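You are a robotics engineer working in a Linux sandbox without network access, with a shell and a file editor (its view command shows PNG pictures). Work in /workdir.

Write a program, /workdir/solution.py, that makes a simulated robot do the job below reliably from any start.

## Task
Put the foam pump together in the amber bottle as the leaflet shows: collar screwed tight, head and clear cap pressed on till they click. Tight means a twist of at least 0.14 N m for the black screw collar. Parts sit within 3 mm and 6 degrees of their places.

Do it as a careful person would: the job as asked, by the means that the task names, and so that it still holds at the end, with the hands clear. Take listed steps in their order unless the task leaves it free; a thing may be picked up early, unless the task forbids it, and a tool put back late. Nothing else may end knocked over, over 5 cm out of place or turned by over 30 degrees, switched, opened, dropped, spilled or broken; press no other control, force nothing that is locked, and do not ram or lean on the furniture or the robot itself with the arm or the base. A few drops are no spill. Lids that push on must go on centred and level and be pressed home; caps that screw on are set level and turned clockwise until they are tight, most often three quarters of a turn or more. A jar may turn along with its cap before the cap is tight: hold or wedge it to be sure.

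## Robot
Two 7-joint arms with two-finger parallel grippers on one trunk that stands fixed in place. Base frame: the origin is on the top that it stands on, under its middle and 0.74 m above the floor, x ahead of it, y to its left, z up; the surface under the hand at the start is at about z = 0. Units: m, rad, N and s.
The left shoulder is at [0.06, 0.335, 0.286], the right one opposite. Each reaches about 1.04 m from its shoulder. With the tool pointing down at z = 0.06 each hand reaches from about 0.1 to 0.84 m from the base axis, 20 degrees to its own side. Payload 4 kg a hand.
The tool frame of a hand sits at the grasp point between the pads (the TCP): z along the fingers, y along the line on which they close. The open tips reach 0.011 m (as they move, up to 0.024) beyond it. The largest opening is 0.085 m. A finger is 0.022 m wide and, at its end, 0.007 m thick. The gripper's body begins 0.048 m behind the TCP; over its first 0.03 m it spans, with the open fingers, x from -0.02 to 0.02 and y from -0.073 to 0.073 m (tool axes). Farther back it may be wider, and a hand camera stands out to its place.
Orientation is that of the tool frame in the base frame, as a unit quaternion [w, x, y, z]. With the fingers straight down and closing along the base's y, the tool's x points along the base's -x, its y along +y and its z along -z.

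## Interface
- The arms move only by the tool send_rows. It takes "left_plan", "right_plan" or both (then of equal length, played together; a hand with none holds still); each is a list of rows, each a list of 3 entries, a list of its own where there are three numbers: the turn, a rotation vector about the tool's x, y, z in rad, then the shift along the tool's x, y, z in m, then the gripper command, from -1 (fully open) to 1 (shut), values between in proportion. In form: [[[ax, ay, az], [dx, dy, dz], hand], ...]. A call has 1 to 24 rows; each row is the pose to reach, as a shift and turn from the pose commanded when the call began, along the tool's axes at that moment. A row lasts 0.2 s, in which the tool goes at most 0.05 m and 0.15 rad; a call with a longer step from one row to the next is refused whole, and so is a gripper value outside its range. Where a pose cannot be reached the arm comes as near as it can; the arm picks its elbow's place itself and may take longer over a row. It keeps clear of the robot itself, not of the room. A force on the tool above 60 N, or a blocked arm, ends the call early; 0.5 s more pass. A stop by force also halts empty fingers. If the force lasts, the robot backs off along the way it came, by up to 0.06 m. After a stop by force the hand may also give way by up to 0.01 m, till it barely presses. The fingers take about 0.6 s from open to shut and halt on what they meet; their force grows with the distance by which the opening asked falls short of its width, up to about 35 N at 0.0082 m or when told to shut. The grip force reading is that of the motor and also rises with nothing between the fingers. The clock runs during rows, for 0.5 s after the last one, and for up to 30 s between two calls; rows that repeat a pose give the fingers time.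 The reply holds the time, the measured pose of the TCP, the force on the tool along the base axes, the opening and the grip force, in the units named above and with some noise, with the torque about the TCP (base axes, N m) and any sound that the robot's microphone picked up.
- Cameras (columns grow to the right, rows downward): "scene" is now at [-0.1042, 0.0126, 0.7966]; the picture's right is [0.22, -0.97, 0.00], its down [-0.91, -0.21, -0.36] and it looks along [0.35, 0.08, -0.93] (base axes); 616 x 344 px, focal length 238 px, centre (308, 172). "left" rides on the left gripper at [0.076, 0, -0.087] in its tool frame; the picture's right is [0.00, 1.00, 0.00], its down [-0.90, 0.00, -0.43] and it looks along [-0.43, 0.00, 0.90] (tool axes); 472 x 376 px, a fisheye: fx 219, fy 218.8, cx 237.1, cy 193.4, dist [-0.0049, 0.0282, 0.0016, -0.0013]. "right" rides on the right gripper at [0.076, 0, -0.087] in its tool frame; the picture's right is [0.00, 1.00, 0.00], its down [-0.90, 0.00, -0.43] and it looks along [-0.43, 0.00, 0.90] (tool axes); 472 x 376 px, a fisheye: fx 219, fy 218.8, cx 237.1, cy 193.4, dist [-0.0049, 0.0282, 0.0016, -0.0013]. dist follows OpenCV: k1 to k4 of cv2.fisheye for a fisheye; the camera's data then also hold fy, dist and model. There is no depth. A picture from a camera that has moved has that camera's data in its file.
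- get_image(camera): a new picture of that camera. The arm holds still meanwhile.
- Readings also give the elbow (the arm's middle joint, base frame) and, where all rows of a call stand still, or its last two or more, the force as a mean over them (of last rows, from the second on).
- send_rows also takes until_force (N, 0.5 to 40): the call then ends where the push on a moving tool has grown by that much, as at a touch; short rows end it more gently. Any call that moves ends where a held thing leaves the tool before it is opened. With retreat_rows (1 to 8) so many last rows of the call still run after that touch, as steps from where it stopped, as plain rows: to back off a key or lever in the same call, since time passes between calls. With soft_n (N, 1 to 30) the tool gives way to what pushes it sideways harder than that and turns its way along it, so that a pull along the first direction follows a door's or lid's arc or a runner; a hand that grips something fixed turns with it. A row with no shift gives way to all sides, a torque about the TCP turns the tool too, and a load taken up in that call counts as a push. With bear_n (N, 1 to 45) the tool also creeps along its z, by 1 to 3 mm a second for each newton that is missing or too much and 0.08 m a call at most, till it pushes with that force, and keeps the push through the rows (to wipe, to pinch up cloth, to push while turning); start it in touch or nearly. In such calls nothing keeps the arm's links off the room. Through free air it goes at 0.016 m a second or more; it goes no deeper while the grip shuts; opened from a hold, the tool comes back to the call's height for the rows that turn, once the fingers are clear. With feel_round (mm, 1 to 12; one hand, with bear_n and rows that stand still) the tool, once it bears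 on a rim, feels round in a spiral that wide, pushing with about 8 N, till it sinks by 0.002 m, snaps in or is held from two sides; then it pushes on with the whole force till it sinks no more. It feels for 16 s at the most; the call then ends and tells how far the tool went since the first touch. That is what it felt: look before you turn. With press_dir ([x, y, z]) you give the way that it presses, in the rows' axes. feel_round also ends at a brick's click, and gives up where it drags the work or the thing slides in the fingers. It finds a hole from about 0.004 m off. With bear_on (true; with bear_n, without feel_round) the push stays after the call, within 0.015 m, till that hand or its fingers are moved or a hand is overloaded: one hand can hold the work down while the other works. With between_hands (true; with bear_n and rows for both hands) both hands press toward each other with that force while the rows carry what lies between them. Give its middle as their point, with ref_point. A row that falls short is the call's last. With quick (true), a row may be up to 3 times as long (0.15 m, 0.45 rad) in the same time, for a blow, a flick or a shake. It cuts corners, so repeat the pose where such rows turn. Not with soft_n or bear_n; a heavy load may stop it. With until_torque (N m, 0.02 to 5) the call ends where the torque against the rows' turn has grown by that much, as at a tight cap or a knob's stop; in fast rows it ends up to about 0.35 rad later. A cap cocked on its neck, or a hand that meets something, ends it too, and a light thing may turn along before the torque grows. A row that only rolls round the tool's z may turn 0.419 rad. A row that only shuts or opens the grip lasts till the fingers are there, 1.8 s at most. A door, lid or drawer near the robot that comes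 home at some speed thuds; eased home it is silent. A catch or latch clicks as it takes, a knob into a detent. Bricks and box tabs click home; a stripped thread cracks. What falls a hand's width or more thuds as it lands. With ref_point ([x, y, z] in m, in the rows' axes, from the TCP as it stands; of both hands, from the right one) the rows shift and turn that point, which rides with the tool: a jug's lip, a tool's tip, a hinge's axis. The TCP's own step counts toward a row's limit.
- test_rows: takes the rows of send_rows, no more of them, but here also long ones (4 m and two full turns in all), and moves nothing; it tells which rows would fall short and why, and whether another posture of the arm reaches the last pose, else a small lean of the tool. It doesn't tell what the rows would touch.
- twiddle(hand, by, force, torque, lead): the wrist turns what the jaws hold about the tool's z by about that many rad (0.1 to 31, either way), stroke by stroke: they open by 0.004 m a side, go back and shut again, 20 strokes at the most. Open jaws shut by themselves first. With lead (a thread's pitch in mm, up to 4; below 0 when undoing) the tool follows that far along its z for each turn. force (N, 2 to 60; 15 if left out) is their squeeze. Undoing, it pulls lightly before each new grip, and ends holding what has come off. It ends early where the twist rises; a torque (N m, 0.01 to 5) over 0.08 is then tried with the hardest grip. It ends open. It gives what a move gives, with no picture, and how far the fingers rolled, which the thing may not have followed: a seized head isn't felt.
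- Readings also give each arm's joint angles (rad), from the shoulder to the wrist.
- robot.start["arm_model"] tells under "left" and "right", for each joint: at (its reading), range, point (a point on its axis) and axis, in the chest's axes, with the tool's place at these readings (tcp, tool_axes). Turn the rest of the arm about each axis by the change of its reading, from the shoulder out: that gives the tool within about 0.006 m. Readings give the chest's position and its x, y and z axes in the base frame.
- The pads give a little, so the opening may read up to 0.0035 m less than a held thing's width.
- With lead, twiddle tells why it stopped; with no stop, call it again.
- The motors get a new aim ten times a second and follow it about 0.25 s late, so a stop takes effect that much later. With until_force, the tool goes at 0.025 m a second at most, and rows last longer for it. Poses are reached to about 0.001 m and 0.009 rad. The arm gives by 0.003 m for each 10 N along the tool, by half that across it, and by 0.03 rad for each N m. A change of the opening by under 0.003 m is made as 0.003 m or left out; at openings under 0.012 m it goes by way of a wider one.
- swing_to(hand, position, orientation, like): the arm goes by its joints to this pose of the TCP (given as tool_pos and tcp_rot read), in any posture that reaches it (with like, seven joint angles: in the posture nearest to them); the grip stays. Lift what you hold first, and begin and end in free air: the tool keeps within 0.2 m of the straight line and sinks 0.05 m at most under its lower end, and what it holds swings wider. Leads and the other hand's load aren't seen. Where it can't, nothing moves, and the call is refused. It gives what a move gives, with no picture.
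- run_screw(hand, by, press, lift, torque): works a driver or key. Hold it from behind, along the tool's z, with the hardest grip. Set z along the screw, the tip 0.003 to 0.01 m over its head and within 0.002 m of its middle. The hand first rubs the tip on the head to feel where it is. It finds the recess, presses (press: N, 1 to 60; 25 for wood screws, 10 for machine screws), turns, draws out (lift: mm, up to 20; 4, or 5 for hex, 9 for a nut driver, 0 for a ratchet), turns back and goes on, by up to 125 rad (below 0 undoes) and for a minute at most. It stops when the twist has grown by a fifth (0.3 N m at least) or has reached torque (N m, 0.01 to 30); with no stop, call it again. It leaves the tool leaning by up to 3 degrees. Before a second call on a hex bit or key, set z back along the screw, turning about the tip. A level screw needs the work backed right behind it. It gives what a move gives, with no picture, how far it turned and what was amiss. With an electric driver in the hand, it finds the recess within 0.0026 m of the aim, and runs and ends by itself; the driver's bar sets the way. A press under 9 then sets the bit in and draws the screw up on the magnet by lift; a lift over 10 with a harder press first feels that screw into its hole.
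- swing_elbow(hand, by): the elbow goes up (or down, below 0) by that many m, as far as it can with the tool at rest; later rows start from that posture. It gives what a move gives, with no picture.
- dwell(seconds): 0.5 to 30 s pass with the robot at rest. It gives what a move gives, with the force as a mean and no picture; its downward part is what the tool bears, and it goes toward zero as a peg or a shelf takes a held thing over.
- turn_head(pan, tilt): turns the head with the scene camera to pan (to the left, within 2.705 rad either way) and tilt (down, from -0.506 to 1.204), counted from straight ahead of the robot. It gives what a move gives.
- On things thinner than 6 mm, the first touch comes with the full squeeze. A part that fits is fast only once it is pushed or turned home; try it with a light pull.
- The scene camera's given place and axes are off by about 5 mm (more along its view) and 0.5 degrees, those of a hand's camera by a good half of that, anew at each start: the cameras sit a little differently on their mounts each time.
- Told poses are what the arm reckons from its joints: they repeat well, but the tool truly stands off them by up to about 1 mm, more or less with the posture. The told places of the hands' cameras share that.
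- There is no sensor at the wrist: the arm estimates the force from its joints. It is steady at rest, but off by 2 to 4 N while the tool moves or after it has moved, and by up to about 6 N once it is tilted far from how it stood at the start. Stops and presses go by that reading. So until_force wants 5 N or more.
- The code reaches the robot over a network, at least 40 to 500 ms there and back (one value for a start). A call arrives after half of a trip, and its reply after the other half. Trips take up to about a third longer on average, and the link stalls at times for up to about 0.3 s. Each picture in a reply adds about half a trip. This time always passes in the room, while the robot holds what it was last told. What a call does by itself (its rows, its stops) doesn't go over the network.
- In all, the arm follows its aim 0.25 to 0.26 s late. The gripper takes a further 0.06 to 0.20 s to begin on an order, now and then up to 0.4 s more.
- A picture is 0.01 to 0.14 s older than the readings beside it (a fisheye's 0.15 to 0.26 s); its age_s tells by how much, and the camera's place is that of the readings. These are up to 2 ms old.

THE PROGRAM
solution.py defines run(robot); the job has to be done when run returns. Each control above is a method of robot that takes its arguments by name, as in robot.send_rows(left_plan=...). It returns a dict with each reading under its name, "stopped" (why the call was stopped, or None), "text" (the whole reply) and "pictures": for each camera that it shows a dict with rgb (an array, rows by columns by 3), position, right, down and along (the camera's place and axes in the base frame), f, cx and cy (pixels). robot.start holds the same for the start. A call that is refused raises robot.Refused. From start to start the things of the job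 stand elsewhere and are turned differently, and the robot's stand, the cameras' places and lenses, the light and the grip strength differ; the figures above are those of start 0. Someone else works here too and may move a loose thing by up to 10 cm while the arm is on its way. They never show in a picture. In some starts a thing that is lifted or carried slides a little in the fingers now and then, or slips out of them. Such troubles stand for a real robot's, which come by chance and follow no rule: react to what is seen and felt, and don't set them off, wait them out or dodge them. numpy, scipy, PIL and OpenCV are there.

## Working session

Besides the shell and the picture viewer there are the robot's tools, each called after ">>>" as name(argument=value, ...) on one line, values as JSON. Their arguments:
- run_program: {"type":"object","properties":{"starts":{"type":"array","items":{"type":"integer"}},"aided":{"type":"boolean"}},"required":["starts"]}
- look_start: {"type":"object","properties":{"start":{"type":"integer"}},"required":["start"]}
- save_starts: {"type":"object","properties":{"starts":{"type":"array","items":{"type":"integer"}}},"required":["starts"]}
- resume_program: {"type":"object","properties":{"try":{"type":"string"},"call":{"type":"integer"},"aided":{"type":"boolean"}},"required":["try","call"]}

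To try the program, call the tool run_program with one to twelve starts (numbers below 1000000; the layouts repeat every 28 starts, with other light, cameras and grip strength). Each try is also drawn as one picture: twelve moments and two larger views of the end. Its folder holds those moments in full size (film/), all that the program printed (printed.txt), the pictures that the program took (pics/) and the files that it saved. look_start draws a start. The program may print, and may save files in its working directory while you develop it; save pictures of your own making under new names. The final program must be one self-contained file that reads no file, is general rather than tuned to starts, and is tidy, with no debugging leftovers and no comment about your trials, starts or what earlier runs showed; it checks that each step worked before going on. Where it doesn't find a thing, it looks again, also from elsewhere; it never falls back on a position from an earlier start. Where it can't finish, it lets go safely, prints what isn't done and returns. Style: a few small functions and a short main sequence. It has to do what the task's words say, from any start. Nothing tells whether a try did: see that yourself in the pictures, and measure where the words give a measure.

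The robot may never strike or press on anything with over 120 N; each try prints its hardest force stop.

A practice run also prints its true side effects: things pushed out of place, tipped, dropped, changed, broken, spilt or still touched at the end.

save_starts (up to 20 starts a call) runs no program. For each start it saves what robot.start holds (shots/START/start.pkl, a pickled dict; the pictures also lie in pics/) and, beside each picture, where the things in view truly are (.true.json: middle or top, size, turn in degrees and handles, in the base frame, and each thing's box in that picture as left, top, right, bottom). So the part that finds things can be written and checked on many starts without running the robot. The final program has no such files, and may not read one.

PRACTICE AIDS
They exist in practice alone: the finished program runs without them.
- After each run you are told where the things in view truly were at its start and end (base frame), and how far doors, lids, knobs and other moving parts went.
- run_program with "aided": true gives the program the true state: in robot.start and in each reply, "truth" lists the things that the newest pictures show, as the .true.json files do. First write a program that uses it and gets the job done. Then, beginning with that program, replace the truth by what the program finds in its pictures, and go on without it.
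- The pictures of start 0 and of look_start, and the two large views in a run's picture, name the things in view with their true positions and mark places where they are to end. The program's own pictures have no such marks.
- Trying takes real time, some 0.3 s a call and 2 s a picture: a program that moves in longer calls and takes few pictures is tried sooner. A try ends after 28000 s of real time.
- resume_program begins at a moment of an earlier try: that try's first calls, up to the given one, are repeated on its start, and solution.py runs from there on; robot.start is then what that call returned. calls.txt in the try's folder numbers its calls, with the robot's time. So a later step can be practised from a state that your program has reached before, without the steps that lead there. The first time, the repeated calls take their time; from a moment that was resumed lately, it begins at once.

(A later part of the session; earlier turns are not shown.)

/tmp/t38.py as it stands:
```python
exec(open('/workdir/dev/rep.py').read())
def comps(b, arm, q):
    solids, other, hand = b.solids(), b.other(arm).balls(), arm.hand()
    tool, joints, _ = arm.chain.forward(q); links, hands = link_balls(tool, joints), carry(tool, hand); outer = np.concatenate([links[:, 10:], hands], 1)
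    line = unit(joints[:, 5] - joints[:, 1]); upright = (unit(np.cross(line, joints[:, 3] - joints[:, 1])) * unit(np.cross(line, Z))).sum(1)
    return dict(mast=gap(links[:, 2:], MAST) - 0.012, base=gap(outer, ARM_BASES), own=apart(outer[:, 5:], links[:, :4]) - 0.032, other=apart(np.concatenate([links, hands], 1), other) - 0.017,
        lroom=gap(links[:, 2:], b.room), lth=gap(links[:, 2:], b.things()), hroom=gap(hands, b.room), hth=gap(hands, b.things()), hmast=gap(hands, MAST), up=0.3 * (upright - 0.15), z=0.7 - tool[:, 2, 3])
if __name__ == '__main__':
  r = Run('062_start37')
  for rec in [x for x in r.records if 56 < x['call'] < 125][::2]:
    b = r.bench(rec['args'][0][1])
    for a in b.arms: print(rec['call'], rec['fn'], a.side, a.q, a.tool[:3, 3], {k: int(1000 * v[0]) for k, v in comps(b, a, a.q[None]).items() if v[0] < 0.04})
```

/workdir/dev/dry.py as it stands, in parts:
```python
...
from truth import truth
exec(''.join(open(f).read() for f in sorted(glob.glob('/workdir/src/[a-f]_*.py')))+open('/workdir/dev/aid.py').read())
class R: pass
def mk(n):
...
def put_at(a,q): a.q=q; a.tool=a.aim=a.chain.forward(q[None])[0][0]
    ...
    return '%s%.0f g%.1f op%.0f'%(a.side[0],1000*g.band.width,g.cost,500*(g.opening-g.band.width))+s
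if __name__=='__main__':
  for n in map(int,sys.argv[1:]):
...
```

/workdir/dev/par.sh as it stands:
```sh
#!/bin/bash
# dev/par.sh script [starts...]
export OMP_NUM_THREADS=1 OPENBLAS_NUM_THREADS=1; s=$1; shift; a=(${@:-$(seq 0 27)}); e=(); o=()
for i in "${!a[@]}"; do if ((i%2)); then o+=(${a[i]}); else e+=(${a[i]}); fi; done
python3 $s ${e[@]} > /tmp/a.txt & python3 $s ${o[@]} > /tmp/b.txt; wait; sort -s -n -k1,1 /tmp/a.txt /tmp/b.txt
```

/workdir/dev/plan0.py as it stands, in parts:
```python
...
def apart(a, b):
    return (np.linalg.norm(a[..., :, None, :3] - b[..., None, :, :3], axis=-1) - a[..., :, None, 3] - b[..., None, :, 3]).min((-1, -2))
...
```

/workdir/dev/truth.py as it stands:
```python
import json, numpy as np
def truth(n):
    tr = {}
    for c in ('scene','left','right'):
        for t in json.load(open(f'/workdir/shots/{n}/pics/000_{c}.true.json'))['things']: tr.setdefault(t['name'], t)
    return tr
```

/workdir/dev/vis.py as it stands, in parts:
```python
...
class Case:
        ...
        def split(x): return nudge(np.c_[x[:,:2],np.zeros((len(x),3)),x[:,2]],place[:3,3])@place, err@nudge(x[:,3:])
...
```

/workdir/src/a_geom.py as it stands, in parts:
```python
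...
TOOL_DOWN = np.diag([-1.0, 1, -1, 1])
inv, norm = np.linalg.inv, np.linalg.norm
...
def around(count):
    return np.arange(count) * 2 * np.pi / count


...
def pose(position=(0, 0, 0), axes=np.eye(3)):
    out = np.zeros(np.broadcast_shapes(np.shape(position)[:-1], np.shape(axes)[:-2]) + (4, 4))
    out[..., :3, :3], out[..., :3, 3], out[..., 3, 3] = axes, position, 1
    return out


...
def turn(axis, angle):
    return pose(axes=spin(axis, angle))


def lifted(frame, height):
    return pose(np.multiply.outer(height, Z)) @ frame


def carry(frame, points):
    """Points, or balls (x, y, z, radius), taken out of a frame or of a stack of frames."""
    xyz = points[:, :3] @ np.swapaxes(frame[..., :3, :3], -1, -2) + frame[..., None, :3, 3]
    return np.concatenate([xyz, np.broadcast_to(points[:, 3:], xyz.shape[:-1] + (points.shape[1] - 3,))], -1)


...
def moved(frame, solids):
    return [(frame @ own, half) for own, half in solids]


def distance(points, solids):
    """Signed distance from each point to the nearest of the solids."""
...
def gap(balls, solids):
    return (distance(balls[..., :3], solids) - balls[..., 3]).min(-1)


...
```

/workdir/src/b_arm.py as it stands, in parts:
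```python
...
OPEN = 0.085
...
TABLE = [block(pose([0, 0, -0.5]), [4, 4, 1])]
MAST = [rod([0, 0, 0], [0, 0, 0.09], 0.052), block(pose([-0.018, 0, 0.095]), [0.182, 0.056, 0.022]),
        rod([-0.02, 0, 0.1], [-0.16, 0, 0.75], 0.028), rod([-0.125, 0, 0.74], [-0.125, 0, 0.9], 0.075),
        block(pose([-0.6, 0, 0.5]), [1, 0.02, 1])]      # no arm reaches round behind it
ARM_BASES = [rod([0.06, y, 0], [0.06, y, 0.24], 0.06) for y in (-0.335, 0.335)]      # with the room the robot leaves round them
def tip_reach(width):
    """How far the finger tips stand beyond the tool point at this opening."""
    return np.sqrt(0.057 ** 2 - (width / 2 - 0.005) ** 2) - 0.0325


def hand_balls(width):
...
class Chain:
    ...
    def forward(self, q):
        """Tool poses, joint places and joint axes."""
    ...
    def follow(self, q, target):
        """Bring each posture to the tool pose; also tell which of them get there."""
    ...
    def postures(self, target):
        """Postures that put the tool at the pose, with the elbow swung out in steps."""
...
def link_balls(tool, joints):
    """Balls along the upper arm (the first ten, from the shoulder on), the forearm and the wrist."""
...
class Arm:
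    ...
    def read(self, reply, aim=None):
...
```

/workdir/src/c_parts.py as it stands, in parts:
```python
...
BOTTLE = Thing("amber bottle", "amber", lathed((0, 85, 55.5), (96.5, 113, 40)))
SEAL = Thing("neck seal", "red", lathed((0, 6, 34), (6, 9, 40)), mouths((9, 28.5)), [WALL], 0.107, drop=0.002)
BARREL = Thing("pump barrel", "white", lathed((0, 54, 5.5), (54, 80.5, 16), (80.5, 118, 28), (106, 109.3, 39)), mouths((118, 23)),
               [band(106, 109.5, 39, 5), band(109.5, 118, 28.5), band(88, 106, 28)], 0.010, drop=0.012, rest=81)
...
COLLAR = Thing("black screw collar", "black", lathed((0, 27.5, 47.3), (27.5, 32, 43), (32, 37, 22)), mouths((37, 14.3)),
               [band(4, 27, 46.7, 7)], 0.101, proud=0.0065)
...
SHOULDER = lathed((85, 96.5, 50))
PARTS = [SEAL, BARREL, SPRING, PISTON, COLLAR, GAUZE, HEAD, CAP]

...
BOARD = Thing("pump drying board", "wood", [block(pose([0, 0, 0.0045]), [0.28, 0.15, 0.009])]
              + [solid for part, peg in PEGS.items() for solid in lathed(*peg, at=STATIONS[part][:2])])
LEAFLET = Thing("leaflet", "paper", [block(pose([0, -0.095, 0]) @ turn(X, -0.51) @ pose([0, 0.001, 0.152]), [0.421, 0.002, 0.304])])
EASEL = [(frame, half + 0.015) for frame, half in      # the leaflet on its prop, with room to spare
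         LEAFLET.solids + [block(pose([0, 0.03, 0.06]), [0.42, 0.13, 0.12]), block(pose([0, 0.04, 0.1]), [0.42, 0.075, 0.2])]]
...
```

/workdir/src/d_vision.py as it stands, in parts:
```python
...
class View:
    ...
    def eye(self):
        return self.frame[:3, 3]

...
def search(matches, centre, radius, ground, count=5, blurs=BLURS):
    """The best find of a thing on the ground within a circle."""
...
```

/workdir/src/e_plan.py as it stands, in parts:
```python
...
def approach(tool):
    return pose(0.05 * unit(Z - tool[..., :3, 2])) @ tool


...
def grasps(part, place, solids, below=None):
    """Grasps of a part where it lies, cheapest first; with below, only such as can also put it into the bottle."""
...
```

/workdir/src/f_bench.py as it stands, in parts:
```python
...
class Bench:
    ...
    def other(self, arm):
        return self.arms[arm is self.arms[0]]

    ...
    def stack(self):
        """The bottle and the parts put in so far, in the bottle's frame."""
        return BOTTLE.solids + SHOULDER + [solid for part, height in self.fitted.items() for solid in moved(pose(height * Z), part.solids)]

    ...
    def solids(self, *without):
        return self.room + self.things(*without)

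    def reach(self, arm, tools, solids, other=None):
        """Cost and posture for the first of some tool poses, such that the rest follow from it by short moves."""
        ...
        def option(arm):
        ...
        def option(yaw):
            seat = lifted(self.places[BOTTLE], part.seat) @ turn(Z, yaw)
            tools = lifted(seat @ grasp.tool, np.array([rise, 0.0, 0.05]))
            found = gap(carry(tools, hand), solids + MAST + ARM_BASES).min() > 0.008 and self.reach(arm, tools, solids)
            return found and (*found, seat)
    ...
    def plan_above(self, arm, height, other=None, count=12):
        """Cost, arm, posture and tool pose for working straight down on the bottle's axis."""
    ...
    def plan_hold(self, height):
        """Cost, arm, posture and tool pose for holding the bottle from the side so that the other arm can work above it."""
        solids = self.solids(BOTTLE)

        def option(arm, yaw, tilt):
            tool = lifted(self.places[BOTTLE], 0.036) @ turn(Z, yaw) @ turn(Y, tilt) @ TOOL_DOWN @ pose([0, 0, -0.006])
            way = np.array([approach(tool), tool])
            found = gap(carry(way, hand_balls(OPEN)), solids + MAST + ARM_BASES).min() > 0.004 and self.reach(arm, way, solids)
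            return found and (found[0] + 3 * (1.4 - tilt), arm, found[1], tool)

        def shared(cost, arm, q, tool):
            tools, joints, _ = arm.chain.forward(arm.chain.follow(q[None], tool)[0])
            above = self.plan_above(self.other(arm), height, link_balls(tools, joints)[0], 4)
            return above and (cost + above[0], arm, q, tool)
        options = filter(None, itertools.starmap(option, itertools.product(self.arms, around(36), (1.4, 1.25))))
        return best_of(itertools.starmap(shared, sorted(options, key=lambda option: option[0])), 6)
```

```bash
cd /workdir; cat > /tmp/t63.py <<'E'
exec(open('/workdir/dev/dry.py').read().split("if __name__=='__main__':")[0])
np.set_printoptions(precision=2, suppress=True, linewidth=200)
exec(open('/tmp/t38.py').read().split('\n',1)[1].split("if __name__")[0])
for n in map(int,sys.argv[1:]):
    b=mk(n)
    for x in b.arms: put_at(x,b.parking[x])
    for p in PARTS[:5]: b.places.pop(p); b.fitted[p]=p.seat+p.proud
    print(n,'bottle',b.places[BOTTLE][:2,3].round(3),'board',b.places[BOARD][:2,3].round(3))
    h=b.fitted[COLLAR]+.009+tip_reach(.047); solids=b.solids(BOTTLE)
    for arm in b.arms:
      print(' above',arm.side,(b.plan_above(arm,h) or [None])[0])
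      for tilt in (1.4,1.25,1.1,.95):
        s=''
        for yaw in around(36):
            tool = lifted(b.places[BOTTLE], 0.036) @ turn(Z, yaw) @ turn(Y, tilt) @ TOOL_DOWN @ pose([0, 0, -0.006])
            way = np.array([approach(tool), tool])
            if gap(carry(way, hand_balls(OPEN)), solids + MAST + ARM_BASES).min() <= 0.004: s+='.'; continue
            f=b.reach(arm,way,solids)
            if not f: s+='r' if len(arm.chain.postures(way[0])) else 'k'; continue
            tools, joints, _ = arm.chain.forward(arm.chain.follow(f[1][None], tool)[0])
            s+='#' if b.plan_above(b.other(arm), h, link_balls(tools, joints)[0], 4) else 'o'
        print('  ',arm.side,tilt,s)
E
dev/par.sh /tmp/t63.py 4 5 9 10 11 12 15 16 >/dev/null; cat /tmp/a.txt /tmp/b.txt
```

```text
4 bottle [ 0.18 -0.24] board [ 0.3  -0.39]
 above left 0.8986601638964958
   left 1.4 ....................................
   left 1.25 kkr.......kr.rrr....................
   left 1.1 krr......rrrrrrr..............kkkkkk
   left 0.95 rrrrr..rrroorrrr.............kkkkkkk
 above right None
   right 1.4 ....................................
   right 1.25 o#o.......rr.rrr....................
   right 1.1 ##o......rrrrrrr..............#o##oo
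   right 0.95 ##orr..rrrooorrk.............k#ooooo
9 bottle [ 0.16 -0.23] board [ 0.31 -0.39]
 above left 0.6768931463944925
   left 1.4 ....................................
   left 1.25 k........kk...rr....................
   left 1.1 rrr.....rrk.rrrr...............kkkkk
   left 0.95 orrrrrrrrooorrrr...............kkkkk
 above right None
   right 1.4 ....................................
   right 1.25 r........rr...rr....................
   right 1.1 rrr.....rro.rrr#...............oo#oo
   right 0.95 orrrrrrrrooorrr#...............#oooo
11 bottle [ 0.16 -0.2 ] board [ 0.29 -0.41]
 above left 0.3844282669430493
   left 1.4 ....................................
   left 1.25 krr............rrr................kk
   left 1.1 korrr.....k...rrrr............kkkkkk
   left 0.95 ooorrrrrrrkkrrrrrr............kkkkkk
 above right None
   right 1.4 ....................................
   right 1.25 oor............r##................##
   right 1.1 ##rrr.....r...rr##............####oo
   right 0.95 #o#rrrrrrrrorrrr#k............k#oooo
15 bottle [ 0.16 -0.22] board [ 0.3  -0.39]
 above left 0.4153655700694651
   left 1.4 ....................................
   left 1.25 kr.......kk...rr....................
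   left 1.1 rrrr...rrkk..rrr...............kkkkk
   left 0.95 oorrrrrrrooorrrr..............kkkkkk
 above right None
   right 1.4 ....................................
   right 1.25 rr.......rr...rr....................
   right 1.1 orrr...rrro..rr#...............###oo
   right 0.95 oorrrrrrrooorrrr..............#ooooo
5 bottle [ 0.17 -0.22] board [ 0.29 -0.39]
 above left 0.3513923468661639
   left 1.4 ....................................
   left 1.25 k........kk....rr...................
   left 1.1 krr....rrrkk.rrrr.............kkkkkk
   left 0.95 orrrrrrroooorrrrr.............kkkkkk
 above right None
   right 1.4 ....................................
   right 1.25 #........rr....r#...................
   right 1.1 #rr....rrror.rrr#.............##o##o
   right 0.95 #rrrrrrroooorrrrk.............k#oooo
10 bottle [ 0.12 -0.21] board [ 0.28 -0.4 ]
 above left 0.8680325826767421
   left 1.4 ....................................
   left 1.25 k..............rr..................k
   left 1.1 orr.....kk.....rr................kkk
   left 0.95 oorrrrrrrkkrr.rrr................kko
 above right None
   right 1.4 ....................................
   right 1.25 r..............r#..................#
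   right 1.1 orr.....rr.....r#................ooo
   right 0.95 #orrrrrrrrorr.rr#................#oo
12 bottle [ 0.17 -0.2 ] board [ 0.3  -0.39]
 above left 0.32742067363991856
   left 1.4 ....................................
   left 1.25 kkr........k....rrr................k
   left 1.1 krrrr.....kk...rrrr...........kkkkkk
   left 0.95 rrorrrrrrrrkrrrrrrr...........kkkkkk
 above right None
   right 1.4 ....................................
   right 1.25 ##r........r....r##................#
   right 1.1 ooorr.....rr...rr#k...........#####o
   right 0.95 ooorrrrrrrroorrrrkk...........k##ooo
16 bottle [0.15 0.12] board [ 0.15 -0.09]
 above left 0.7680669360588074
   left 1.4 ....................................
   left 1.25 ...rr##kk.....kk##..............#o..
   left 1.1 rrrr##kkk.....kkk##........oooo##orr
   left 0.95 rrr##kkkk.....kkkk#......oooooo###rr
 above right 0.24543649645710172
   right 1.4 ....................................
   right 1.25 ...kkkkkk.....rrrr..............##..
   right 1.1 rrkkkkkkk.....#ooor........kk#####rr
   right 0.95 rrrkkkkkk.....oooor......kkkk#####rr
```

```bash
cd /workdir; cat > /tmp/t64.py <<'E'
exec(open('/workdir/dev/dry.py').read().split("if __name__=='__main__':")[0])
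h=COLLAR.seat+.009+tip_reach(.047)
for w in (.055,.07):
  sw=np.vstack(carry(lifted(np.eye(4),h)@turn(Z,around(48))@TOOL_DOWN,hand_balls(w)))
  print('w',w)
  for flip in (0,np.pi):
    for tilt in (1.4,1.25,1.15,1.05,.95,.85):
      s=''
      for z in (.016,.026,.036,.046):
        for back in (.006,.012):
          tool=pose(z*Z)@turn(Y,tilt)@TOOL_DOWN@turn(Z,flip)@pose([0,0,-back])
          hb=carry(tool,hand_balls(.056)); ho=carry(tool,hand_balls(OPEN))
          s+=' z%d b%d: %3d %3d %3d |'%(1000*z,1000*back,1000*apart(hb,sw),1000*gap(ho,TABLE),1000*gap(ho,BOTTLE.solids))
      print(int(flip),tilt,s)
E
python3 /tmp/t64.py
```

```text
w 0.055
0 1.4  z16 b6:  30 -31  14 | z16 b12:  34 -30  14 | z26 b6:  23 -21  14 | z26 b12:  27 -20  14 | z36 b6:  17 -11  14 | z36 b12:  22 -10  14 | z46 b6:  13  -1  14 | z46 b12:  18   0  14 |
0 1.25  z16 b6:  10 -13  14 | z16 b12:  12 -11  14 | z26 b6:   3  -3  14 | z26 b12:   6  -1  14 | z36 b6:  -2   6  14 | z36 b12:   1   8  14 | z46 b6:  -5  16  14 | z46 b12:   0  18  14 |
0 1.15  z16 b6:  -2  -1  14 | z16 b12:   0   1  14 | z26 b6: -10   8  14 | z26 b12:  -7  11  14 | z36 b6: -16  18  14 | z36 b12: -11  21  14 | z46 b6: -17  28  14 | z46 b12: -12  31  14 |
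0 1.05  z16 b6: -13   4  14 | z16 b12: -13   7  14 | z26 b6: -21  14  14 | z26 b12: -21  17  14 | z36 b6: -29  24  14 | z36 b12: -24  27  14 | z46 b6: -25  34  14 | z46 b12: -20  37  14 |
0 0.95  z16 b6: -23   4  14 | z16 b12: -24   8  14 | z26 b6: -32  14  14 | z26 b12: -29  18  14 | z36 b6: -26  24  14 | z36 b12: -28  28  14 | z46 b6: -20  34  14 | z46 b12: -23  38  14 |
0 0.85  z16 b6: -19   5  11 | z16 b12: -25   9  14 | z26 b6: -21  15  11 | z26 b12: -23  19  14 | z36 b6: -21  25  11 | z36 b12: -24  29  14 | z46 b6: -31  35  12 | z46 b12: -27  39  14 |
3 1.4  z16 b6:  51 -68  14 | z16 b12:  56 -67  14 | z26 b6:  46 -58  14 | z26 b12:  51 -57  14 | z36 b6:  42 -48  14 | z36 b12:  47 -47  14 | z46 b6:  39 -38  14 | z46 b12:  44 -37  14 |
3 1.25  z16 b6:  35 -49  14 | z16 b12:  39 -47  14 | z26 b6:  31 -39  14 | z26 b12:  35 -37  14 | z36 b6:  28 -29  14 | z36 b12:  33 -27  14 | z46 b6:  23 -19  14 | z46 b12:  26 -17  14 |
3 1.15  z16 b6:  24 -36  14 | z16 b12:  28 -33  14 | z26 b6:  20 -26  14 | z26 b12:  25 -23  14 | z36 b6:  18 -16  14 | z36 b12:  20 -13  14 | z46 b6:  11  -6  14 | z46 b12:  14  -3  14 |
3 1.05  z16 b6:  12 -22  14 | z16 b12:  16 -19  14 | z26 b6:  10 -12  14 | z26 b12:  15  -9  14 | z36 b6:   6  -2  14 | z36 b12:   8   0  14 | z46 b6:   0   7  14 | z46 b12:   1  10  14 |
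3 0.95  z16 b6:   1  -9  14 | z16 b12:   5  -5  14 | z26 b6:   0   0  14 | z26 b12:   3   4  14 | z36 b6:  -4  10  14 | z36 b12:  -4  14  14 | z46 b6: -12  20  14 | z46 b12: -10  24  14 |
3 0.85  z16 b6:  -9   4  11 | z16 b12:  -5   8  14 | z26 b6:  -9  14  11 | z26 b12:  -7  18  14 | z36 b6: -15  24  11 | z36 b12: -16  28  14 | z46 b6: -23  34  12 | z46 b12: -23  38  14 |
w 0.07
0 1.4  z16 b6:  23 -31  14 | z16 b12:  29 -30  14 | z26 b6:  21 -21  14 | z26 b12:  24 -20  14 | z36 b6:  14 -11  14 | z36 b12:  18 -10  14 | z46 b6:   8  -1  14 | z46 b12:  12   0  14 |
0 1.25  z16 b6:   6 -13  14 | z16 b12:  11 -11  14 | z26 b6:   1  -3  14 | z26 b12:   3  -1  14 | z36 b6:  -6   6  14 | z36 b12:  -3   8  14 | z46 b6: -11  16  14 | z46 b12:  -7  18  14 |
0 1.15  z16 b6:  -5  -1  14 | z16 b12:  -1   1  14 | z26 b6: -10   8  14 | z26 b12: -10  11  14 | z36 b6: -19  18  14 | z36 b12: -17  21  14 | z46 b6: -25  28  14 | z46 b12: -19  31  14 |
0 1.05  z16 b6: -16   4  14 | z16 b12: -14   7  14 | z26 b6: -22  14  14 | z26 b12: -21  17  14 | z36 b6: -28  24  14 | z36 b12: -30  27  14 | z46 b6: -30  34  14 | z46 b12: -27  37  14 |
0 0.95  z16 b6: -27   4  14 | z16 b12: -24   8  14 | z26 b6: -26  14  14 | z26 b12: -32  18  14 | z36 b6: -25  24  14 | z36 b12: -24  28  14 | z46 b6: -21  34  14 | z46 b12: -18  38  14 |
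0 0.85  z16 b6: -14   5  11 | z16 b12: -17   9  14 | z26 b6: -14  15  11 | z26 b12: -18  19  14 | z36 b6: -18  25  11 | z36 b12: -23  29  14 | z46 b6: -27  35  12 | z46 b12: -32  39  14 |
3 1.4  z16 b6:  48 -68  14 | z16 b12:  52 -67  14 | z26 b6:  42 -58  14 | z26 b12:  46 -57  14 | z36 b6:  37 -48  14 | z36 b12:  42 -47  14 | z46 b6:  33 -38  14 | z46 b12:  38 -37  14 |
3 1.25  z16 b6:  30 -49  14 | z16 b12:  34 -47  14 | z26 b6:  25 -39  14 | z26 b12:  30 -37  14 | z36 b6:  22 -29  14 | z36 b12:  27 -27  14 | z46 b6:  20 -19  14 | z46 b12:  23 -17  14 |
3 1.15  z16 b6:  19 -36  14 | z16 b12:  22 -33  14 | z26 b6:  14 -26  14 | z26 b12:  19 -23  14 | z36 b6:  12 -16  14 | z36 b12:  17 -13  14 | z46 b6:   9  -6  14 | z46 b12:  11  -3  14 |
3 1.05  z16 b6:   7 -22  14 | z16 b12:  11 -19  14 | z26 b6:   3 -12  14 | z26 b12:   8  -9  14 | z36 b6:   2  -2  14 | z36 b12:   6   0  14 | z46 b6:  -2   7  14 | z46 b12:  -1  10  14 |
3 0.95  z16 b6:  -4  -9  14 | z16 b12:   0  -5  14 | z26 b6:  -6   0  14 | z26 b12:  -1   4  14 | z36 b6:  -6  10  14 | z36 b12:  -5  14  14 | z46 b6: -13  20  14 | z46 b12: -13  24  14 |
3 0.85  z16 b6: -16   4  11 | z16 b12: -12   8  14 | z26 b6: -16  14  11 | z26 b12: -12  18  14 | z36 b6: -16  24  11 | z36 b12: -16  28  14 | z46 b6: -24  34  12 | z46 b12: -25  38  14 |
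```

```bash
cd /workdir; python3 - <<'E'
s=open('/tmp/t63.py').read()
s=s.replace("for tilt in (1.4,1.25,1.1,.95):","for tilt,z,flip in ((1.33,.044,0),(1.25,.035,0),(1.0,.037,np.pi)):").replace("0.036) @ turn(Z, yaw) @ turn(Y, tilt) @ TOOL_DOWN @ pose([0, 0, -0.006])","z) @ turn(Z, yaw) @ turn(Y, tilt) @ TOOL_DOWN @ turn(Z,flip)@ pose([0, 0, -0.009])").replace('around(36)','around(72)')
open('/tmp/t63.py','w').write(s)
E
dev/par.sh /tmp/t63.py 4 5 9 10 11 12 15 16 >/dev/null; cat /tmp/a.txt /tmp/b.txt | grep -v "   left"
```

```text
4 bottle [ 0.18 -0.24] board [ 0.3  -0.39]
 above left 0.8986601638964958
 above right None
   right 1.33 ##ooo...............rr......rrr#.......................................#
   right 1.25 oo#oo...............rr....rrrrr#.......................................o
   right 1.0 oooo..............rroooorrrrrrrk......................................#o
9 bottle [ 0.16 -0.23] board [ 0.31 -0.39]
 above left 0.6768931463944925
 above right None
   right 1.33 r..................rr.......rrr........................................r
   right 1.25 r.................rrr.......rrr........................................r
   right 1.0 #rr.............rrooo.or.rrrrr#.......................................##
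11 bottle [ 0.16 -0.2 ] board [ 0.29 -0.41]
 above left 0.3844282669430493
 above right None
   right 1.33 ##rrrr.........................rr###................................####
   right 1.25 o#orrr.........................rr###................................###o
   right 1.0 #ooooorr............r........rrr##kk...............................#####
15 bottle [ 0.16 -0.22] board [ 0.3  -0.39]
 above left 0.4153655700694651
 above right None
   right 1.33 rrr...............rrr........rr#.......................................#
   right 1.25 rrr...............rrr.......rrr#.......................................o
   right 1.0 ooorrrrr..r..rrrrroo......rrrrr#......................................##
5 bottle [ 0.17 -0.22] board [ 0.29 -0.39]
 above left 0.3513923468661639
 above right None
   right 1.33 #r...............rrrrr........rr##.....................................#
   right 1.25 #r...............rrror.......rrr##.....................................#
   right 1.0 #orrr.........rrroooo......rrrrr#k....................................##
10 bottle [ 0.12 -0.21] board [ 0.28 -0.4 ]
 above left 0.8680325826767421
 above right None
   right 1.33 rr...........................rrr##.....................................r
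   right 1.25 rr...........................rrr##.....................................r
   right 1.0 #orr.........................rr###....................................o#
12 bottle [ 0.17 -0.2 ] board [ 0.3  -0.39]
 above left 0.32742067363991856
 above right None
   right 1.33 ####r.................r.........rr###.................................##
   right 1.25 ###orr................r.........rr###.................................##
   right 1.0 ####oorr............rro.......rrr##kk................................###
16 bottle [0.15 0.12] board [ 0.15 -0.09]
 above left 0.7680669360588074
 above right 0.24543649645710172
   right 1.33 ......kkkkkkkkkkk...........rrrrrrr............................####.....
   right 1.25 ......kkkkkkkkkkk...........rrrrrrr............................####r....
   right 1.0 rrrrrrkkkkkkkkkk............###ooooo..........................######rrrr
```

```bash
cd /workdir; python3 - <<'E'
import glob,re,numpy as np
for f in sorted(glob.glob('runs/*/log.txt')):
    for l in open(f):
        m=re.search(r'TRUTH moved (\w+) (\[.*?\]) -> (\[.*?\]) tilt (\S+)',l)
        if m:
            a,b=np.array(eval(m[2])),np.array(eval(m[3]))
            if np.linalg.norm((a-b)[:2])>.012 and abs(a[2]-b[2])<.003: print(f[5:-8],l.strip()[:140])
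E
grep -h -i "someone\|moved by" runs/*/printed.txt | head
```

```text
047_start24 57   166     TRUTH moved seal [0.194, 0.164, 0.154] -> [0.242, 0.123, 0.155] tilt 24
049_start19 175   452     TRUTH moved leaflet [0.626, 0.585, 0.813] -> [0.627, 0.145, 0.813] tilt 0
049_start19 176   457      TRUTH moved leaflet [0.627, 0.145, 0.813] -> [0.626, 0.585, 0.813] tilt 0
049_start19 177   460      TRUTH moved leaflet [0.627, 0.145, 0.813] -> [0.626, 0.585, 0.813] tilt 0
049_start19 177   460      TRUTH moved leaflet [0.626, 0.585, 0.813] -> [0.627, 0.145, 0.813] tilt 0
049_start19 178   462      TRUTH moved leaflet [0.627, 0.145, 0.813] -> [0.626, 0.585, 0.813] tilt 0
049_start19 178   462      TRUTH moved leaflet [0.626, 0.585, 0.813] -> [0.627, 0.145, 0.813] tilt 0
049_start19 179   465      TRUTH moved leaflet [0.627, 0.145, 0.813] -> [0.626, 0.585, 0.813] tilt 0
049_start19 179   465      TRUTH moved leaflet [0.626, 0.585, 0.813] -> [0.627, 0.145, 0.813] tilt 0
049_start19 180   470      TRUTH moved leaflet [0.627, 0.145, 0.813] -> [0.626, 0.585, 0.813] tilt 0
049_start19 180   470      TRUTH moved leaflet [0.626, 0.585, 0.813] -> [0.627, 0.145, 0.813] tilt 0
049_start19 181   473      TRUTH moved leaflet [0.627, 0.145, 0.813] -> [0.626, 0.585, 0.813] tilt 0
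049_start19 181   473      TRUTH moved leaflet [0.626, 0.585, 0.813] -> [0.627, 0.145, 0.813] tilt 0
049_start19 182   478      TRUTH moved leaflet [0.627, 0.145, 0.813] -> [0.626, 0.585, 0.813] tilt 0
049_start19 182   478      TRUTH moved leaflet [0.626, 0.585, 0.813] -> [0.627, 0.145, 0.813] tilt 0
049_start19 183   480      TRUTH moved leaflet [0.627, 0.145, 0.813] -> [0.626, 0.585, 0.813] tilt 0
049_start19 183   480      TRUTH moved leaflet [0.626, 0.585, 0.813] -> [0.627, 0.145, 0.813] tilt 0
049_start19 184   483      TRUTH moved leaflet [0.627, 0.145, 0.813] -> [0.626, 0.585, 0.813] tilt 0
049_start19 184   483      TRUTH moved leaflet [0.626, 0.585, 0.813] -> [0.627, 0.145, 0.813] tilt 0
049_start19 185   486      TRUTH moved leaflet [0.626, 0.585, 0.813] -> [0.627, 0.145, 0.813] tilt 0
049_start24 130   323      TRUTH moved seal [0.271, 0.142, 0.158] -> [0.166, 0.141, 0.156] tilt 21
049_start24 368   998     TRUTH moved gauze [0.224, 0.251, 0.007] -> [0.172, 0.347, 0.005] tilt 90
051_start19 65   188     TRUTH moved leaflet [0.626, 0.585, 0.813] -> [0.627, 0.145, 0.813] tilt 0
051_start19 66   192     TRUTH moved leaflet [0.626, 0.585, 0.813] -> [0.627, 0.145, 0.813] tilt 0
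051_start19 67   192     TRUTH moved leaflet [0.626, 0.585, 0.813] -> [0.627, 0.145, 0.813] tilt 0
051_start19 68   198     TRUTH moved leaflet [0.626, 0.585, 0.813] -> [0.627, 0.145, 0.813] tilt 0
051_start19 69   198     TRUTH moved leaflet [0.626, 0.585, 0.813] -> [0.627, 0.145, 0.813] tilt 0
051_start19 70   213     TRUTH moved leaflet [0.627, 0.145, 0.813] -> [0.626, 0.585, 0.813] tilt 0
051_start19 70   213     TRUTH moved leaflet [0.626, 0.585, 0.813] -> [0.627, 0.145, 0.813] tilt 0
051_start19 71   213     TRUTH moved leaflet [0.627, 0.145, 0.813] -> [0.626, 0.585, 0.813] tilt 0
051_start19 71   213     TRUTH moved leaflet [0.626, 0.585, 0.813] -> [0.627, 0.145, 0.813] tilt 0
051_start19 72   217     TRUTH moved leaflet [0.627, 0.145, 0.813] -> [0.626, 0.585, 0.813] tilt 0
051_start19 72   217     TRUTH moved leaflet [0.626, 0.585, 0.813] -> [0.627, 0.145, 0.813] tilt 0
051_start19 73   217     TRUTH moved leaflet [0.627, 0.145, 0.813] -> [0.626, 0.585, 0.813] tilt 0
051_start19 73   217     TRUTH moved leaflet [0.626, 0.585, 0.813] -> [0.627, 0.145, 0.813] tilt 0
051_start19 74   222     TRUTH moved leaflet [0.627, 0.145, 0.813] -> [0.626, 0.585, 0.813] tilt 0
051_start19 74   222     TRUTH moved leaflet [0.626, 0.585, 0.813] -> [0.627, 0.145, 0.813] tilt 0
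051_start19 75   225     TRUTH moved leaflet [0.627, 0.145, 0.813] -> [0.626, 0.585, 0.813] tilt 0
051_start19 75   225     TRUTH moved leaflet [0.626, 0.585, 0.813] -> [0.627, 0.145, 0.813] tilt 0
058_start19 504  1456     TRUTH moved cap [0.172, -0.502, 0.136] -> [0.393, -0.328, 0.134] tilt 40
058_start19 529  1538     TRUTH moved cap [0.107, -0.112, 0.19] -> [0.274, -0.199, 0.188] tilt 81
058_start19 624  1779     TRUTH moved cap [-0.068, -0.33, 0.066] -> [-0.247, -0.25, 0.068] tilt 53
058_start19 639  1818      TRUTH moved cap [0.211, -0.13, 0.179] -> [0.211, 0.093, 0.181] tilt 73
058_start19 644  1832     TRUTH moved cap [0.068, -0.131, 0.17] -> [-0.142, -0.285, 0.172] tilt 50
059_start28 106   322     TRUTH moved leaflet [0.626, 0.585, 0.813] -> [0.627, 0.145, 0.813] tilt 0
059_start28 107   324     TRUTH moved leaflet [0.627, 0.145, 0.813] -> [0.626, 0.585, 0.813] tilt 0
059_start28 108   328     TRUTH moved leaflet [0.627, 0.145, 0.813] -> [0.626, 0.585, 0.813] tilt 0
059_start28 408  1077      TRUTH moved leaflet [0.405, 0.17, 0.133] -> [0.439, 0.163, 0.133] tilt 0
059_start28 420  1104      TRUTH moved leaflet [0.439, 0.163, 0.133] -> [0.532, 0.163, 0.133] tilt 0
062_start28 288   882      TRUTH moved head [0.459, -0.34, 0.015] -> [0.467, -0.349, 0.012] tilt 68
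062_start37 291  1805      TRUTH moved leaflet [0.319, -0.018, 0.133] -> [0.352, 0.003, 0.133] tilt 0
062_start37 403  2246     TRUTH moved leaflet [0.352, 0.003, 0.133] -> [0.297, 0.129, 0.133] tilt 0
062_start37 418  2296      TRUTH moved leaflet [0.297, 0.129, 0.133] -> [0.303, 0.083, 0.133] tilt 0
062_start37 469  2476     TRUTH moved leaflet [0.294, 0.075, 0.133] -> [0.291, 0.06, 0.133] tilt 0
```

```bash
cd /workdir; python3 - <<'E'
s=open('src/f_bench.py').read()
old=s[s.index("        def option(arm, yaw, tilt):"):s.index("        def shared(")]
new='''        def option(arm, yaw, stance):
            tool = self.places[BOTTLE] @ turn(Z, yaw) @ stance
            way = np.array([approach(tool), tool])
            found = gap(carry(way, hand_balls(OPEN)), solids + MAST + ARM_BASES).min() > 0.004 and self.reach(arm, way, solids)
            return found and (found[0] - stance[2, 2], arm, found[1], tool)

'''
s=s.replace(old,new).replace("around(36), (1.4, 1.25))))","around(72), BOTTLE_HOLDS)))")
open('src/f_bench.py','w').write(s)
s=open('src/c_parts.py').read()
s=s.replace('''PARTS = [SEAL, BARREL''','''BOTTLE_HOLDS = [pose(height * Z) @ turn(Y, tilt) @ TOOL_DOWN @ turn(Z, roll) @ pose(-0.009 * Z)      # between the table and a hand at the collar
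                for height, tilt, roll in ((0.044, 1.33, 0), (0.035, 1.25, 0), (0.037, 1.0, np.pi))]
PARTS = [SEAL, BARREL''')
open('src/c_parts.py','w').write(s)
E
cat > /tmp/t65.py <<'E'
exec(open('/workdir/dev/dry.py').read().split("if __name__=='__main__':")[0].replace("exec(''.join(","exec((lambda s: s.replace('1.35, 13)','1.45, 59)'))(''.join(").replace("+open('/workdir/dev/aid.py').read())","+open('/workdir/dev/aid.py').read()))"))
np.set_printoptions(precision=2, suppress=True, linewidth=200)
exec(open('/tmp/t38.py').read().split('\n',1)[1].split("if __name__")[0])
for n in map(int,sys.argv[1:]):
    b=mk(n); a,o=b.arms
    for x in b.arms: put_at(x,b.parking[x])
    print(n,'bottle',b.places[BOTTLE][:2,3].round(3),'board',b.places[BOARD][:2,3].round(3),'seal',b.places[SEAL][:2,3].round(3),'leaflet',b.places[LEAFLET][:2,3], np.degrees(np.arctan2(*b.places[LEAFLET][1::-1,0])))
    rows=[]; a.width=.02
    for g in grasps(SEAL,b.places[SEAL],b.solids(SEAL),b.stack()):
        tool=b.places[SEAL]@g.tool
        q=a.chain.postures(tool)
        if len(q):
            c=comps(b,a,q); c.pop('hth'); m=np.min(list(c.values()),0); i=m.argmax()
            rows.append((m[i],'n %d/%d %s %s'%(i,len(q),q[i],{k:int(1000*v[i]) for k,v in c.items() if v[i]<.04}), q[i]))
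    rows.sort(key=lambda r:-r[0])
    for r in rows[:3]: print(n,'   ',r[1])
    q=rows[0][2]; L=link_balls(*a.chain.forward(q[None])[:2])[0]
    for k,sol in enumerate(moved(b.places[LEAFLET],EASEL)):
        d=distance(L[:,:3],[sol])-L[:,3]; print(n,'   easel',k,d.argmin(),'%.3f'%d.min(),carry(inv(b.places[LEAFLET]),L[d.argmin()][None]))
E
dev/par.sh /tmp/t65.py 4 5 9 10 11 12 15
```

```text
4 bottle [ 0.18 -0.24] board [ 0.3  -0.39] seal [ 0.2  -0.35] leaflet [0.2  0.07] -40.0
4     n 0/46 [-1.76 -1.15 -2.93  0.73 -0.2   1.27  2.66] {'base': 1, 'other': 12, 'lth': -11, 'hroom': 27}
4     n 16/42 [-1.75 -1.18 -2.88  0.67  2.89 -1.31  0.06] {'base': 25, 'other': 31, 'lth': -13, 'hroom': 27}
4     n 0/38 [-1.73 -1.19 -2.93  0.65 -0.2   1.32 -0.  ] {'base': 0, 'other': 4, 'lth': -13, 'hroom': 27}
4    easel 0 1 -0.016 [[-0.25  0.07  0.3   0.05]]
4    easel 1 0 0.100 [[-0.28  0.1   0.29  0.06]]
4    easel 2 0 0.030 [[-0.28  0.1   0.29  0.06]]
5 bottle [ 0.17 -0.22] board [ 0.29 -0.39] seal [ 0.19 -0.34] leaflet [0.3  0.04] -49.00000000000001
5     n 0/53 [-1.76 -1.19 -2.93  0.65 -0.2   1.32 -1.97] {'base': 30, 'other': 22, 'hroom': 27}
5     n 46/53 [-1.54 -1.33 -1.93  0.67  2.   -1.54  0.92] {'mast': 21, 'base': 19, 'other': 22, 'hroom': 27}
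5     n 40/49 [-1.53 -1.3  -2.02  0.73  2.09 -1.49  0.42] {'mast': 20, 'base': 19, 'other': 25, 'hroom': 27}
5    easel 0 2 0.075 [[-0.3  -0.04  0.32  0.05]]
5    easel 1 1 0.151 [[-0.34 -0.02  0.3   0.05]]
5    easel 2 2 0.086 [[-0.3  -0.04  0.32  0.05]]
9 bottle [ 0.16 -0.23] board [ 0.31 -0.39] seal [ 0.2  -0.36] leaflet [ 0.32 -0.02] -43.0
9     n 0/26 [-1.77 -1.21 -2.89  0.59  2.9  -1.36 -0.02] {'base': 30, 'other': 35, 'hroom': 27}
9     n 26/52 [-1.78 -1.25 -2.89  0.52  2.9  -1.4   0.49] {'base': 34, 'hroom': 27}
9     n 26/52 [-1.78 -1.27 -2.89  0.45  2.9  -1.43  1.  ] {'base': 37, 'other': 39, 'hroom': 27}
9    easel 0 4 0.074 [[-0.29 -0.03  0.35  0.05]]
9    easel 1 3 0.175 [[-0.33 -0.01  0.33  0.05]]
9    easel 2 4 0.104 [[-0.29 -0.03  0.35  0.05]]
10 bottle [ 0.12 -0.21] board [ 0.28 -0.4 ] seal [ 0.18 -0.35] leaflet [ 0.31 -0.03] -39.0
10     n 0/52 [-1.74 -1.23 -2.89  0.54 -0.24  1.38 -2.02] {'base': 19, 'other': 17, 'hroom': 27}
10     n 40/45 [-1.53 -1.36 -1.84  0.64  1.91 -1.58  0.34] {'mast': 16, 'base': 13, 'other': 14, 'hroom': 27}
10     n 47/52 [-1.55 -1.37 -1.85  0.57  1.91 -1.59  0.83] {'mast': 23, 'base': 12, 'other': 12, 'hroom': 27}
10    easel 0 4 0.059 [[-0.29 -0.01  0.35  0.05]]
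10    easel 1 3 0.173 [[-0.33  0.02  0.33  0.05]]
10    easel 2 4 0.101 [[-0.29 -0.01  0.35  0.05]]
11 bottle [ 0.16 -0.2 ] board [ 0.29 -0.41] seal [ 0.19 -0.36] leaflet [0.31 0.03] -25.000000000000004
11     n 41/52 [-1.65 -1.35 -2.15  0.43  2.19 -1.55  0.66] {'base': 21, 'other': 22, 'lth': 25, 'hroom': 27}
11     n 39/52 [-1.68 -1.35 -2.25  0.36  2.28 -1.56  1.13] {'base': 24, 'other': 20, 'lth': 20, 'hroom': 27}
11     n 6/32 [-1.75 -1.24 -2.89  0.53  2.9  -1.39  0.02] {'base': 18, 'other': 25, 'lth': 26, 'hroom': 27}
11    easel 0 4 0.025 [[-0.27  0.01  0.33  0.05]]
11    easel 1 2 0.144 [[-0.32  0.09  0.31  0.05]]
11    easel 2 4 0.072 [[-0.27  0.01  0.33  0.05]]
12 bottle [ 0.17 -0.2 ] board [ 0.3  -0.39] seal [ 0.19 -0.35] leaflet [0.27 0.05] -32.0
12     n 23/35 [-1.58 -1.28 -2.18  0.66  2.23 -1.46  0.18] {'mast': 36, 'base': 19, 'other': 24, 'lth': 13, 'hroom': 27}
12     n 15/52 [-1.59 -1.31 -2.13  0.6  -0.96  1.5  -2.45] {'mast': 38, 'base': 18, 'other': 24, 'lth': 11, 'hroom': 27}
12     n 15/52 [-1.61 -1.32 -2.14  0.54 -0.96  1.51 -1.96] {'base': 23, 'other': 21, 'lth': 9, 'hroom': 27}
12    easel 0 2 0.014 [[-0.28  0.05  0.31  0.05]]
12    easel 1 0 0.124 [[-0.33  0.13  0.29  0.06]]
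12    easel 2 2 0.064 [[-0.28  0.05  0.31  0.05]]
15 bottle [ 0.16 -0.22] board [ 0.3  -0.39] seal [ 0.2  -0.34] leaflet [ 0.33 -0.  ] -38.0
15     n 23/49 [-1.75 -1.15 -2.88  0.74  2.89 -1.27  0.16] {'base': 28, 'other': 36, 'hroom': 27}
15     n 27/53 [-1.76 -1.17 -2.88  0.69  2.89 -1.3   0.67] {'base': 29, 'other': 36, 'hroom': 27}
15     n 26/52 [-1.76 -1.19 -2.88  0.64  2.89 -1.33  1.18] {'base': 39, 'other': 32, 'hroom': 27}
15    easel 0 3 0.079 [[-0.33  0.    0.34  0.05]]
15    easel 1 2 0.183 [[-0.36  0.03  0.32  0.05]]
15    easel 2 4 0.117 [[-0.3  -0.03  0.36  0.05]]
```

```bash
cd /workdir; grep -n -B14 -A3 "TRUTH moved leaflet \[0.319" runs/062_start37/log.txt | cut -c1-220; grep -n -B10 -A3 "TRUTH moved leaflet \[0.405" runs/059_start28/log.txt | cut -c1-220; grep -h "refit\|spot_board\|scan_room" runs/062_start37/log.txt | head -5
```

```text
128- 274  1705     grip right [47.0] -> [54.4] gf 43.2 F [-2.4  1.2  2.3]
129- 274  1705   twist_collar  
130- 275  1706      grip left [70.0] -> [70.4] gf 0.0 F [-2.4  0.6 -1. ]
131- 282  1721    confirm bottle ->  q0.25/967 [-1.4 1.2 -0.5] tilt 0/0 cpu 0.1
132- 284  1725      move left touch 6.0 True at [158.3 -227.7 137.8] short [-0.3 0.1 -0.1] F [-1.1  0.1 -0.6] w [70.4]
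133- 285  1792      TRUTH moved collar [0.16, -0.229, 0.126] -> [0.16, -0.229, 0.122] tilt 0
134- 285  1792      twiddle {'stopped': None, 't': 1792.1, 'fingers rolled': 7.505, 'strokes': 7} [0.1602, -0.2287, 0.1333] | ['fingers rolled: 7.505', 'strokes: 7']
135- 286  1795      STOP twiddle the wrist has no room to roll
136- 286  1795      twiddle {'stopped': 'the wrist has no room to roll', 't': 1794.6, 'fingers rolled': 0.0, 'strokes': 0} [0.1601, -0.2286, 0.1335] | ['fingers rolled: 0.0', 'strokes: 0', 'stopped: the wrist has no room
137- 287  1796      grip left [70.0] -> [70.0] gf 0.0 F [-0.4  0.9 -0.1]
138- 288  1798    TROUBLE it does not get tight
139- 289  1799     grip right [85.0] -> [85.3] gf 0.1 F [-2.3  0.8  2.1]
140- 290  1802  recover collar 
141- 290  1802   locate bottle 
142: 291  1805      TRUTH moved leaflet [0.319, -0.018, 0.133] -> [0.352, 0.003, 0.133] tilt 0
143- 297  1819    spot_board  ->  q0.33/1761 [0.2 0.9] yaw -38.7 cpu 0.3
144- 297  1819    spot bottle -> True q0.18/1636 [0.8 0.3 -0.5] tilt 0/0 cpu 1.1
145- 297  1819   inspect collar 
48-  88   268     grip left [46.5] -> [46.8] gf 0.1 F [ 0.1 -0.8  1.3]
49-  89   270  inspect barrel 
50-  98   298   confirm bottle -> None q0.25/1772 [-0.2 -0.6 -0.5] tilt 0/0 cpu 0.2
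51-  98   298   spot_fitted barrel ->   q0.32/697 [-1.3 -0.9 0.1] tilt 1/0 true [0.168, 0.183, 0.069] cpu 0.1
52-  98   298 add spring 
53-  98   298  locate spring 
54- 103   310   spot_board  -> None q0.40/2516 [0.9 0.2] yaw -90.0 cpu 0.3
55- 103   310   spot spring -> True q0.33/135 [2.3 1.5 0.0] tilt 0/0 cpu 1.3
56- 103   310  pick spring right g1.0 tilt  -0 vert  0 h 52 op 9
57- 104   314     grip right [28.0] -> [28.3] gf 0.0 F [1.7 2.  1.7]
58: 106   322     TRUTH moved leaflet [0.405, 0.17, 0.133] -> [0.626, 0.585, 0.813] tilt 0
59- 106   322     TRUTH moved leaflet [0.626, 0.585, 0.813] -> [0.627, 0.145, 0.813] tilt 0
60- 107   324     TRUTH moved leaflet [0.627, 0.145, 0.813] -> [0.626, 0.585, 0.813] tilt 0
61- 107   324     TRUTH moved leaflet [0.626, 0.585, 0.813] -> [0.405, 0.17, 0.133] tilt 0
62: 107   324     TRUTH moved leaflet [0.405, 0.17, 0.133] -> [0.627, 0.145, 0.813] tilt 0
63- 108   328     TRUTH moved leaflet [0.627, 0.145, 0.813] -> [0.626, 0.585, 0.813] tilt 0
64- 108   328     TRUTH moved leaflet [0.626, 0.585, 0.813] -> [0.405, 0.17, 0.133] tilt 0
65: 108   328     TRUTH moved leaflet [0.405, 0.17, 0.133] -> [0.627, 0.145, 0.813] tilt 0
66- 109   328     TRUTH moved leaflet [0.627, 0.145, 0.813] -> [0.405, 0.17, 0.133] tilt 0
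67- 109   328   confirm spring -> None q0.22/83 [1.3 0.3 0.0] tilt 0/0 cpu 0.0
68- 111   332     move right touch 6.0 True at [113.3 -55.0 75.2] short [0.0 -0.3 -0.3] F [0.2 0.1 1.7] w [28.3]
--
105- 174   496     move right touch 6.0 True at [192.2 -54.9 42.6] short [-0.1 -0.3 0.1] F [-1.3  1.2  2.8] w [65.1]
106- 175   497     grip right [43.7] -> [47.7] gf 25.1 F [1.1 1.4 1. ]
107- 176   499  put right 
108- 185   526   watch_hand right ->    cpu 6.7
109- 186   527   check_hold right -> None q0.23/1209 [-0.1 0.5 -1.0] tilt 0/0 cpu 0.6
110- 186   527   confirm bottle -> None q0.27/1254 [-0.7 -0.5 -0.5] tilt 0/0 cpu 0.2
111- 189   535     move right touch 6.0 False at [167.3 182.3 149.7] short [-0.0 -0.2 9.3] F [-1.1  1.1  2.2] w [47.7]
112- 192   538     move right touch 6.0 False at [168.5 182.3 141.1] short [-0.1 -0.2 0.7] F [1.4 0.5 1.2] w [47.7]
113- 193   540     grip right [64.7] -> [64.9] gf 0.1 F [1.4 0.5 2.5]
114- 194   541  inspect collar 
115: 199   565     TRUTH moved leaflet [0.405, 0.17, 0.133] -> [0.626, 0.585, 0.813] tilt 0
116- 200   568     TRUTH moved leaflet [0.626, 0.585, 0.813] -> [0.405, 0.17, 0.133] tilt 0
117: 200   568     TRUTH moved leaflet [0.405, 0.17, 0.133] -> [0.626, 0.585, 0.813] tilt 0
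118- 201   570     TRUTH moved leaflet [0.626, 0.585, 0.813] -> [0.405, 0.17, 0.133] tilt 0
119: 201   570     TRUTH moved leaflet [0.405, 0.17, 0.133] -> [0.626, 0.585, 0.813] tilt 0
120- 202   570     TRUTH moved leaflet [0.626, 0.585, 0.813] -> [0.405, 0.17, 0.133] tilt 0
121: 202   570     TRUTH moved leaflet [0.405, 0.17, 0.133] -> [0.626, 0.585, 0.813] tilt 0
122- 203   572     TRUTH moved leaflet [0.626, 0.585, 0.813] -> [0.405, 0.17, 0.133] tilt 0
123: 203   572     TRUTH moved leaflet [0.405, 0.17, 0.133] -> [0.626, 0.585, 0.813] tilt 0
124- 204   577     TRUTH moved leaflet [0.626, 0.585, 0.813] -> [0.405, 0.17, 0.133] tilt 0
125: 204   577     TRUTH moved leaflet [0.405, 0.17, 0.133] -> [0.626, 0.585, 0.813] tilt 0
126- 205   577     TRUTH moved leaflet [0.626, 0.585, 0.813] -> [0.405, 0.17, 0.133] tilt 0
127: 205   577     TRUTH moved leaflet [0.405, 0.17, 0.133] -> [0.626, 0.585, 0.813] tilt 0
128- 205   577   confirm bottle -> None q0.27/1933 [-0.8 0.0 -0.5] tilt 0/0 cpu 0.2
129- 205   577   spot_fitted collar ->   q0.28/1246 [-0.8 0.1 -0.4] tilt 1/0 true [0.168, 0.182, 0.126] cpu 0.1
130- 205   577  screw_tight  
131- 206   579     TRUTH moved leaflet [0.626, 0.585, 0.813] -> [0.405, 0.17, 0.133] tilt 0
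132: 206   579     TRUTH moved leaflet [0.405, 0.17, 0.133] -> [0.626, 0.585, 0.813] tilt 0
133- 206   579     grip left [85.0] -> [84.8] gf 0.1 F [-0.2  0.5  4. ]
134- 207   582     TRUTH moved leaflet [0.626, 0.585, 0.813] -> [0.405, 0.17, 0.133] tilt 0
135: 207   582     TRUTH moved leaflet [0.405, 0.17, 0.133] -> [0.626, 0.585, 0.813] tilt 0
136- 210   596     TRUTH moved leaflet [0.626, 0.585, 0.813] -> [0.405, 0.17, 0.133] tilt 0
137- 213   601   confirm bottle -> None q0.16/1402 [0.6 1.7 -0.5] tilt 0/0 cpu 0.1
138- 215   605     move left touch 6.0 True at [171.8 188.4 37.6] short [-0.4 0.3 -0.3] F [-3.8 -4.4  0.4] w [84.8]
--
237- 407  1072      TRUTH moved barrel [0.17, 0.18, 0.102] -> [0.203, 0.262, 0.322] tilt 12
238- 407  1072      TRUTH moved piston [0.171, 0.18, 0.174] -> [0.218, 0.256, 0.392] tilt 16
239- 407  1072      TRUTH moved gauze [0.171, 0.179, 0.2] -> [0.224, 0.253, 0.416] tilt 16
240- 407  1072      TRUTH moved collar [0.171, 0.18, 0.153] -> [0.213, 0.258, 0.371] tilt 12
241- 408  1077      TRUTH moved bottle [0.201, 0.263, 0.31] -> [0.301, 0.128, 0.065] tilt 36
242- 408  1077      TRUTH moved seal [0.212, 0.259, 0.363] -> [0.269, 0.13, 0.11] tilt 36
243- 408  1077      TRUTH moved barrel [0.203, 0.262, 0.322] -> [0.294, 0.128, 0.075] tilt 36
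244- 408  1077      TRUTH moved piston [0.218, 0.256, 0.392] -> [0.255, 0.131, 0.128] tilt 39
245- 408  1077      TRUTH moved gauze [0.224, 0.253, 0.416] -> [0.238, 0.134, 0.148] tilt 46
246- 408  1077      TRUTH moved collar [0.213, 0.258, 0.371] -> [0.264, 0.13, 0.116] tilt 36
247: 408  1077      TRUTH moved leaflet [0.405, 0.17, 0.133] -> [0.439, 0.163, 0.133] tilt 0
248- 408  1077      SLID head [1.9 -0.3 -1.4] up in tool [ 0.508  0.285 -0.813] tilt 49 w 0.0195 in swing_to
249- 410  1083      TRUTH moved bottle [0.301, 0.128, 0.065] -> [0.302, 0.007, 0.122] tilt 57
250- 410  1083      TRUTH moved seal [0.269, 0.13, 0.11] -> [0.279, 0.047, 0.152] tilt 57
   6     7 scan_room  ->  q0.94/1454 q0.97/2313 q0.36/1442 q0.32/421 [-5.4 0.1 -0.5] tilt 0/0 [-4.6 1.3] cpu 21.2
  31   109  spot_board  ->  q0.26/10987 q0.26/10984 [0.3 1.2] yaw -39.1 cpu 3.6
  36   148   spot_board  ->  q0.41/1776 [0.4 0.9] yaw -38.8 cpu 0.2
 150  1330   spot_board  ->  q0.32/2234 [-0.0 0.7] yaw -38.8 cpu 0.3
 181  1422   spot_board  ->  q0.45/2355 [0.2 1.0] yaw -38.7 cpu 0.3
```

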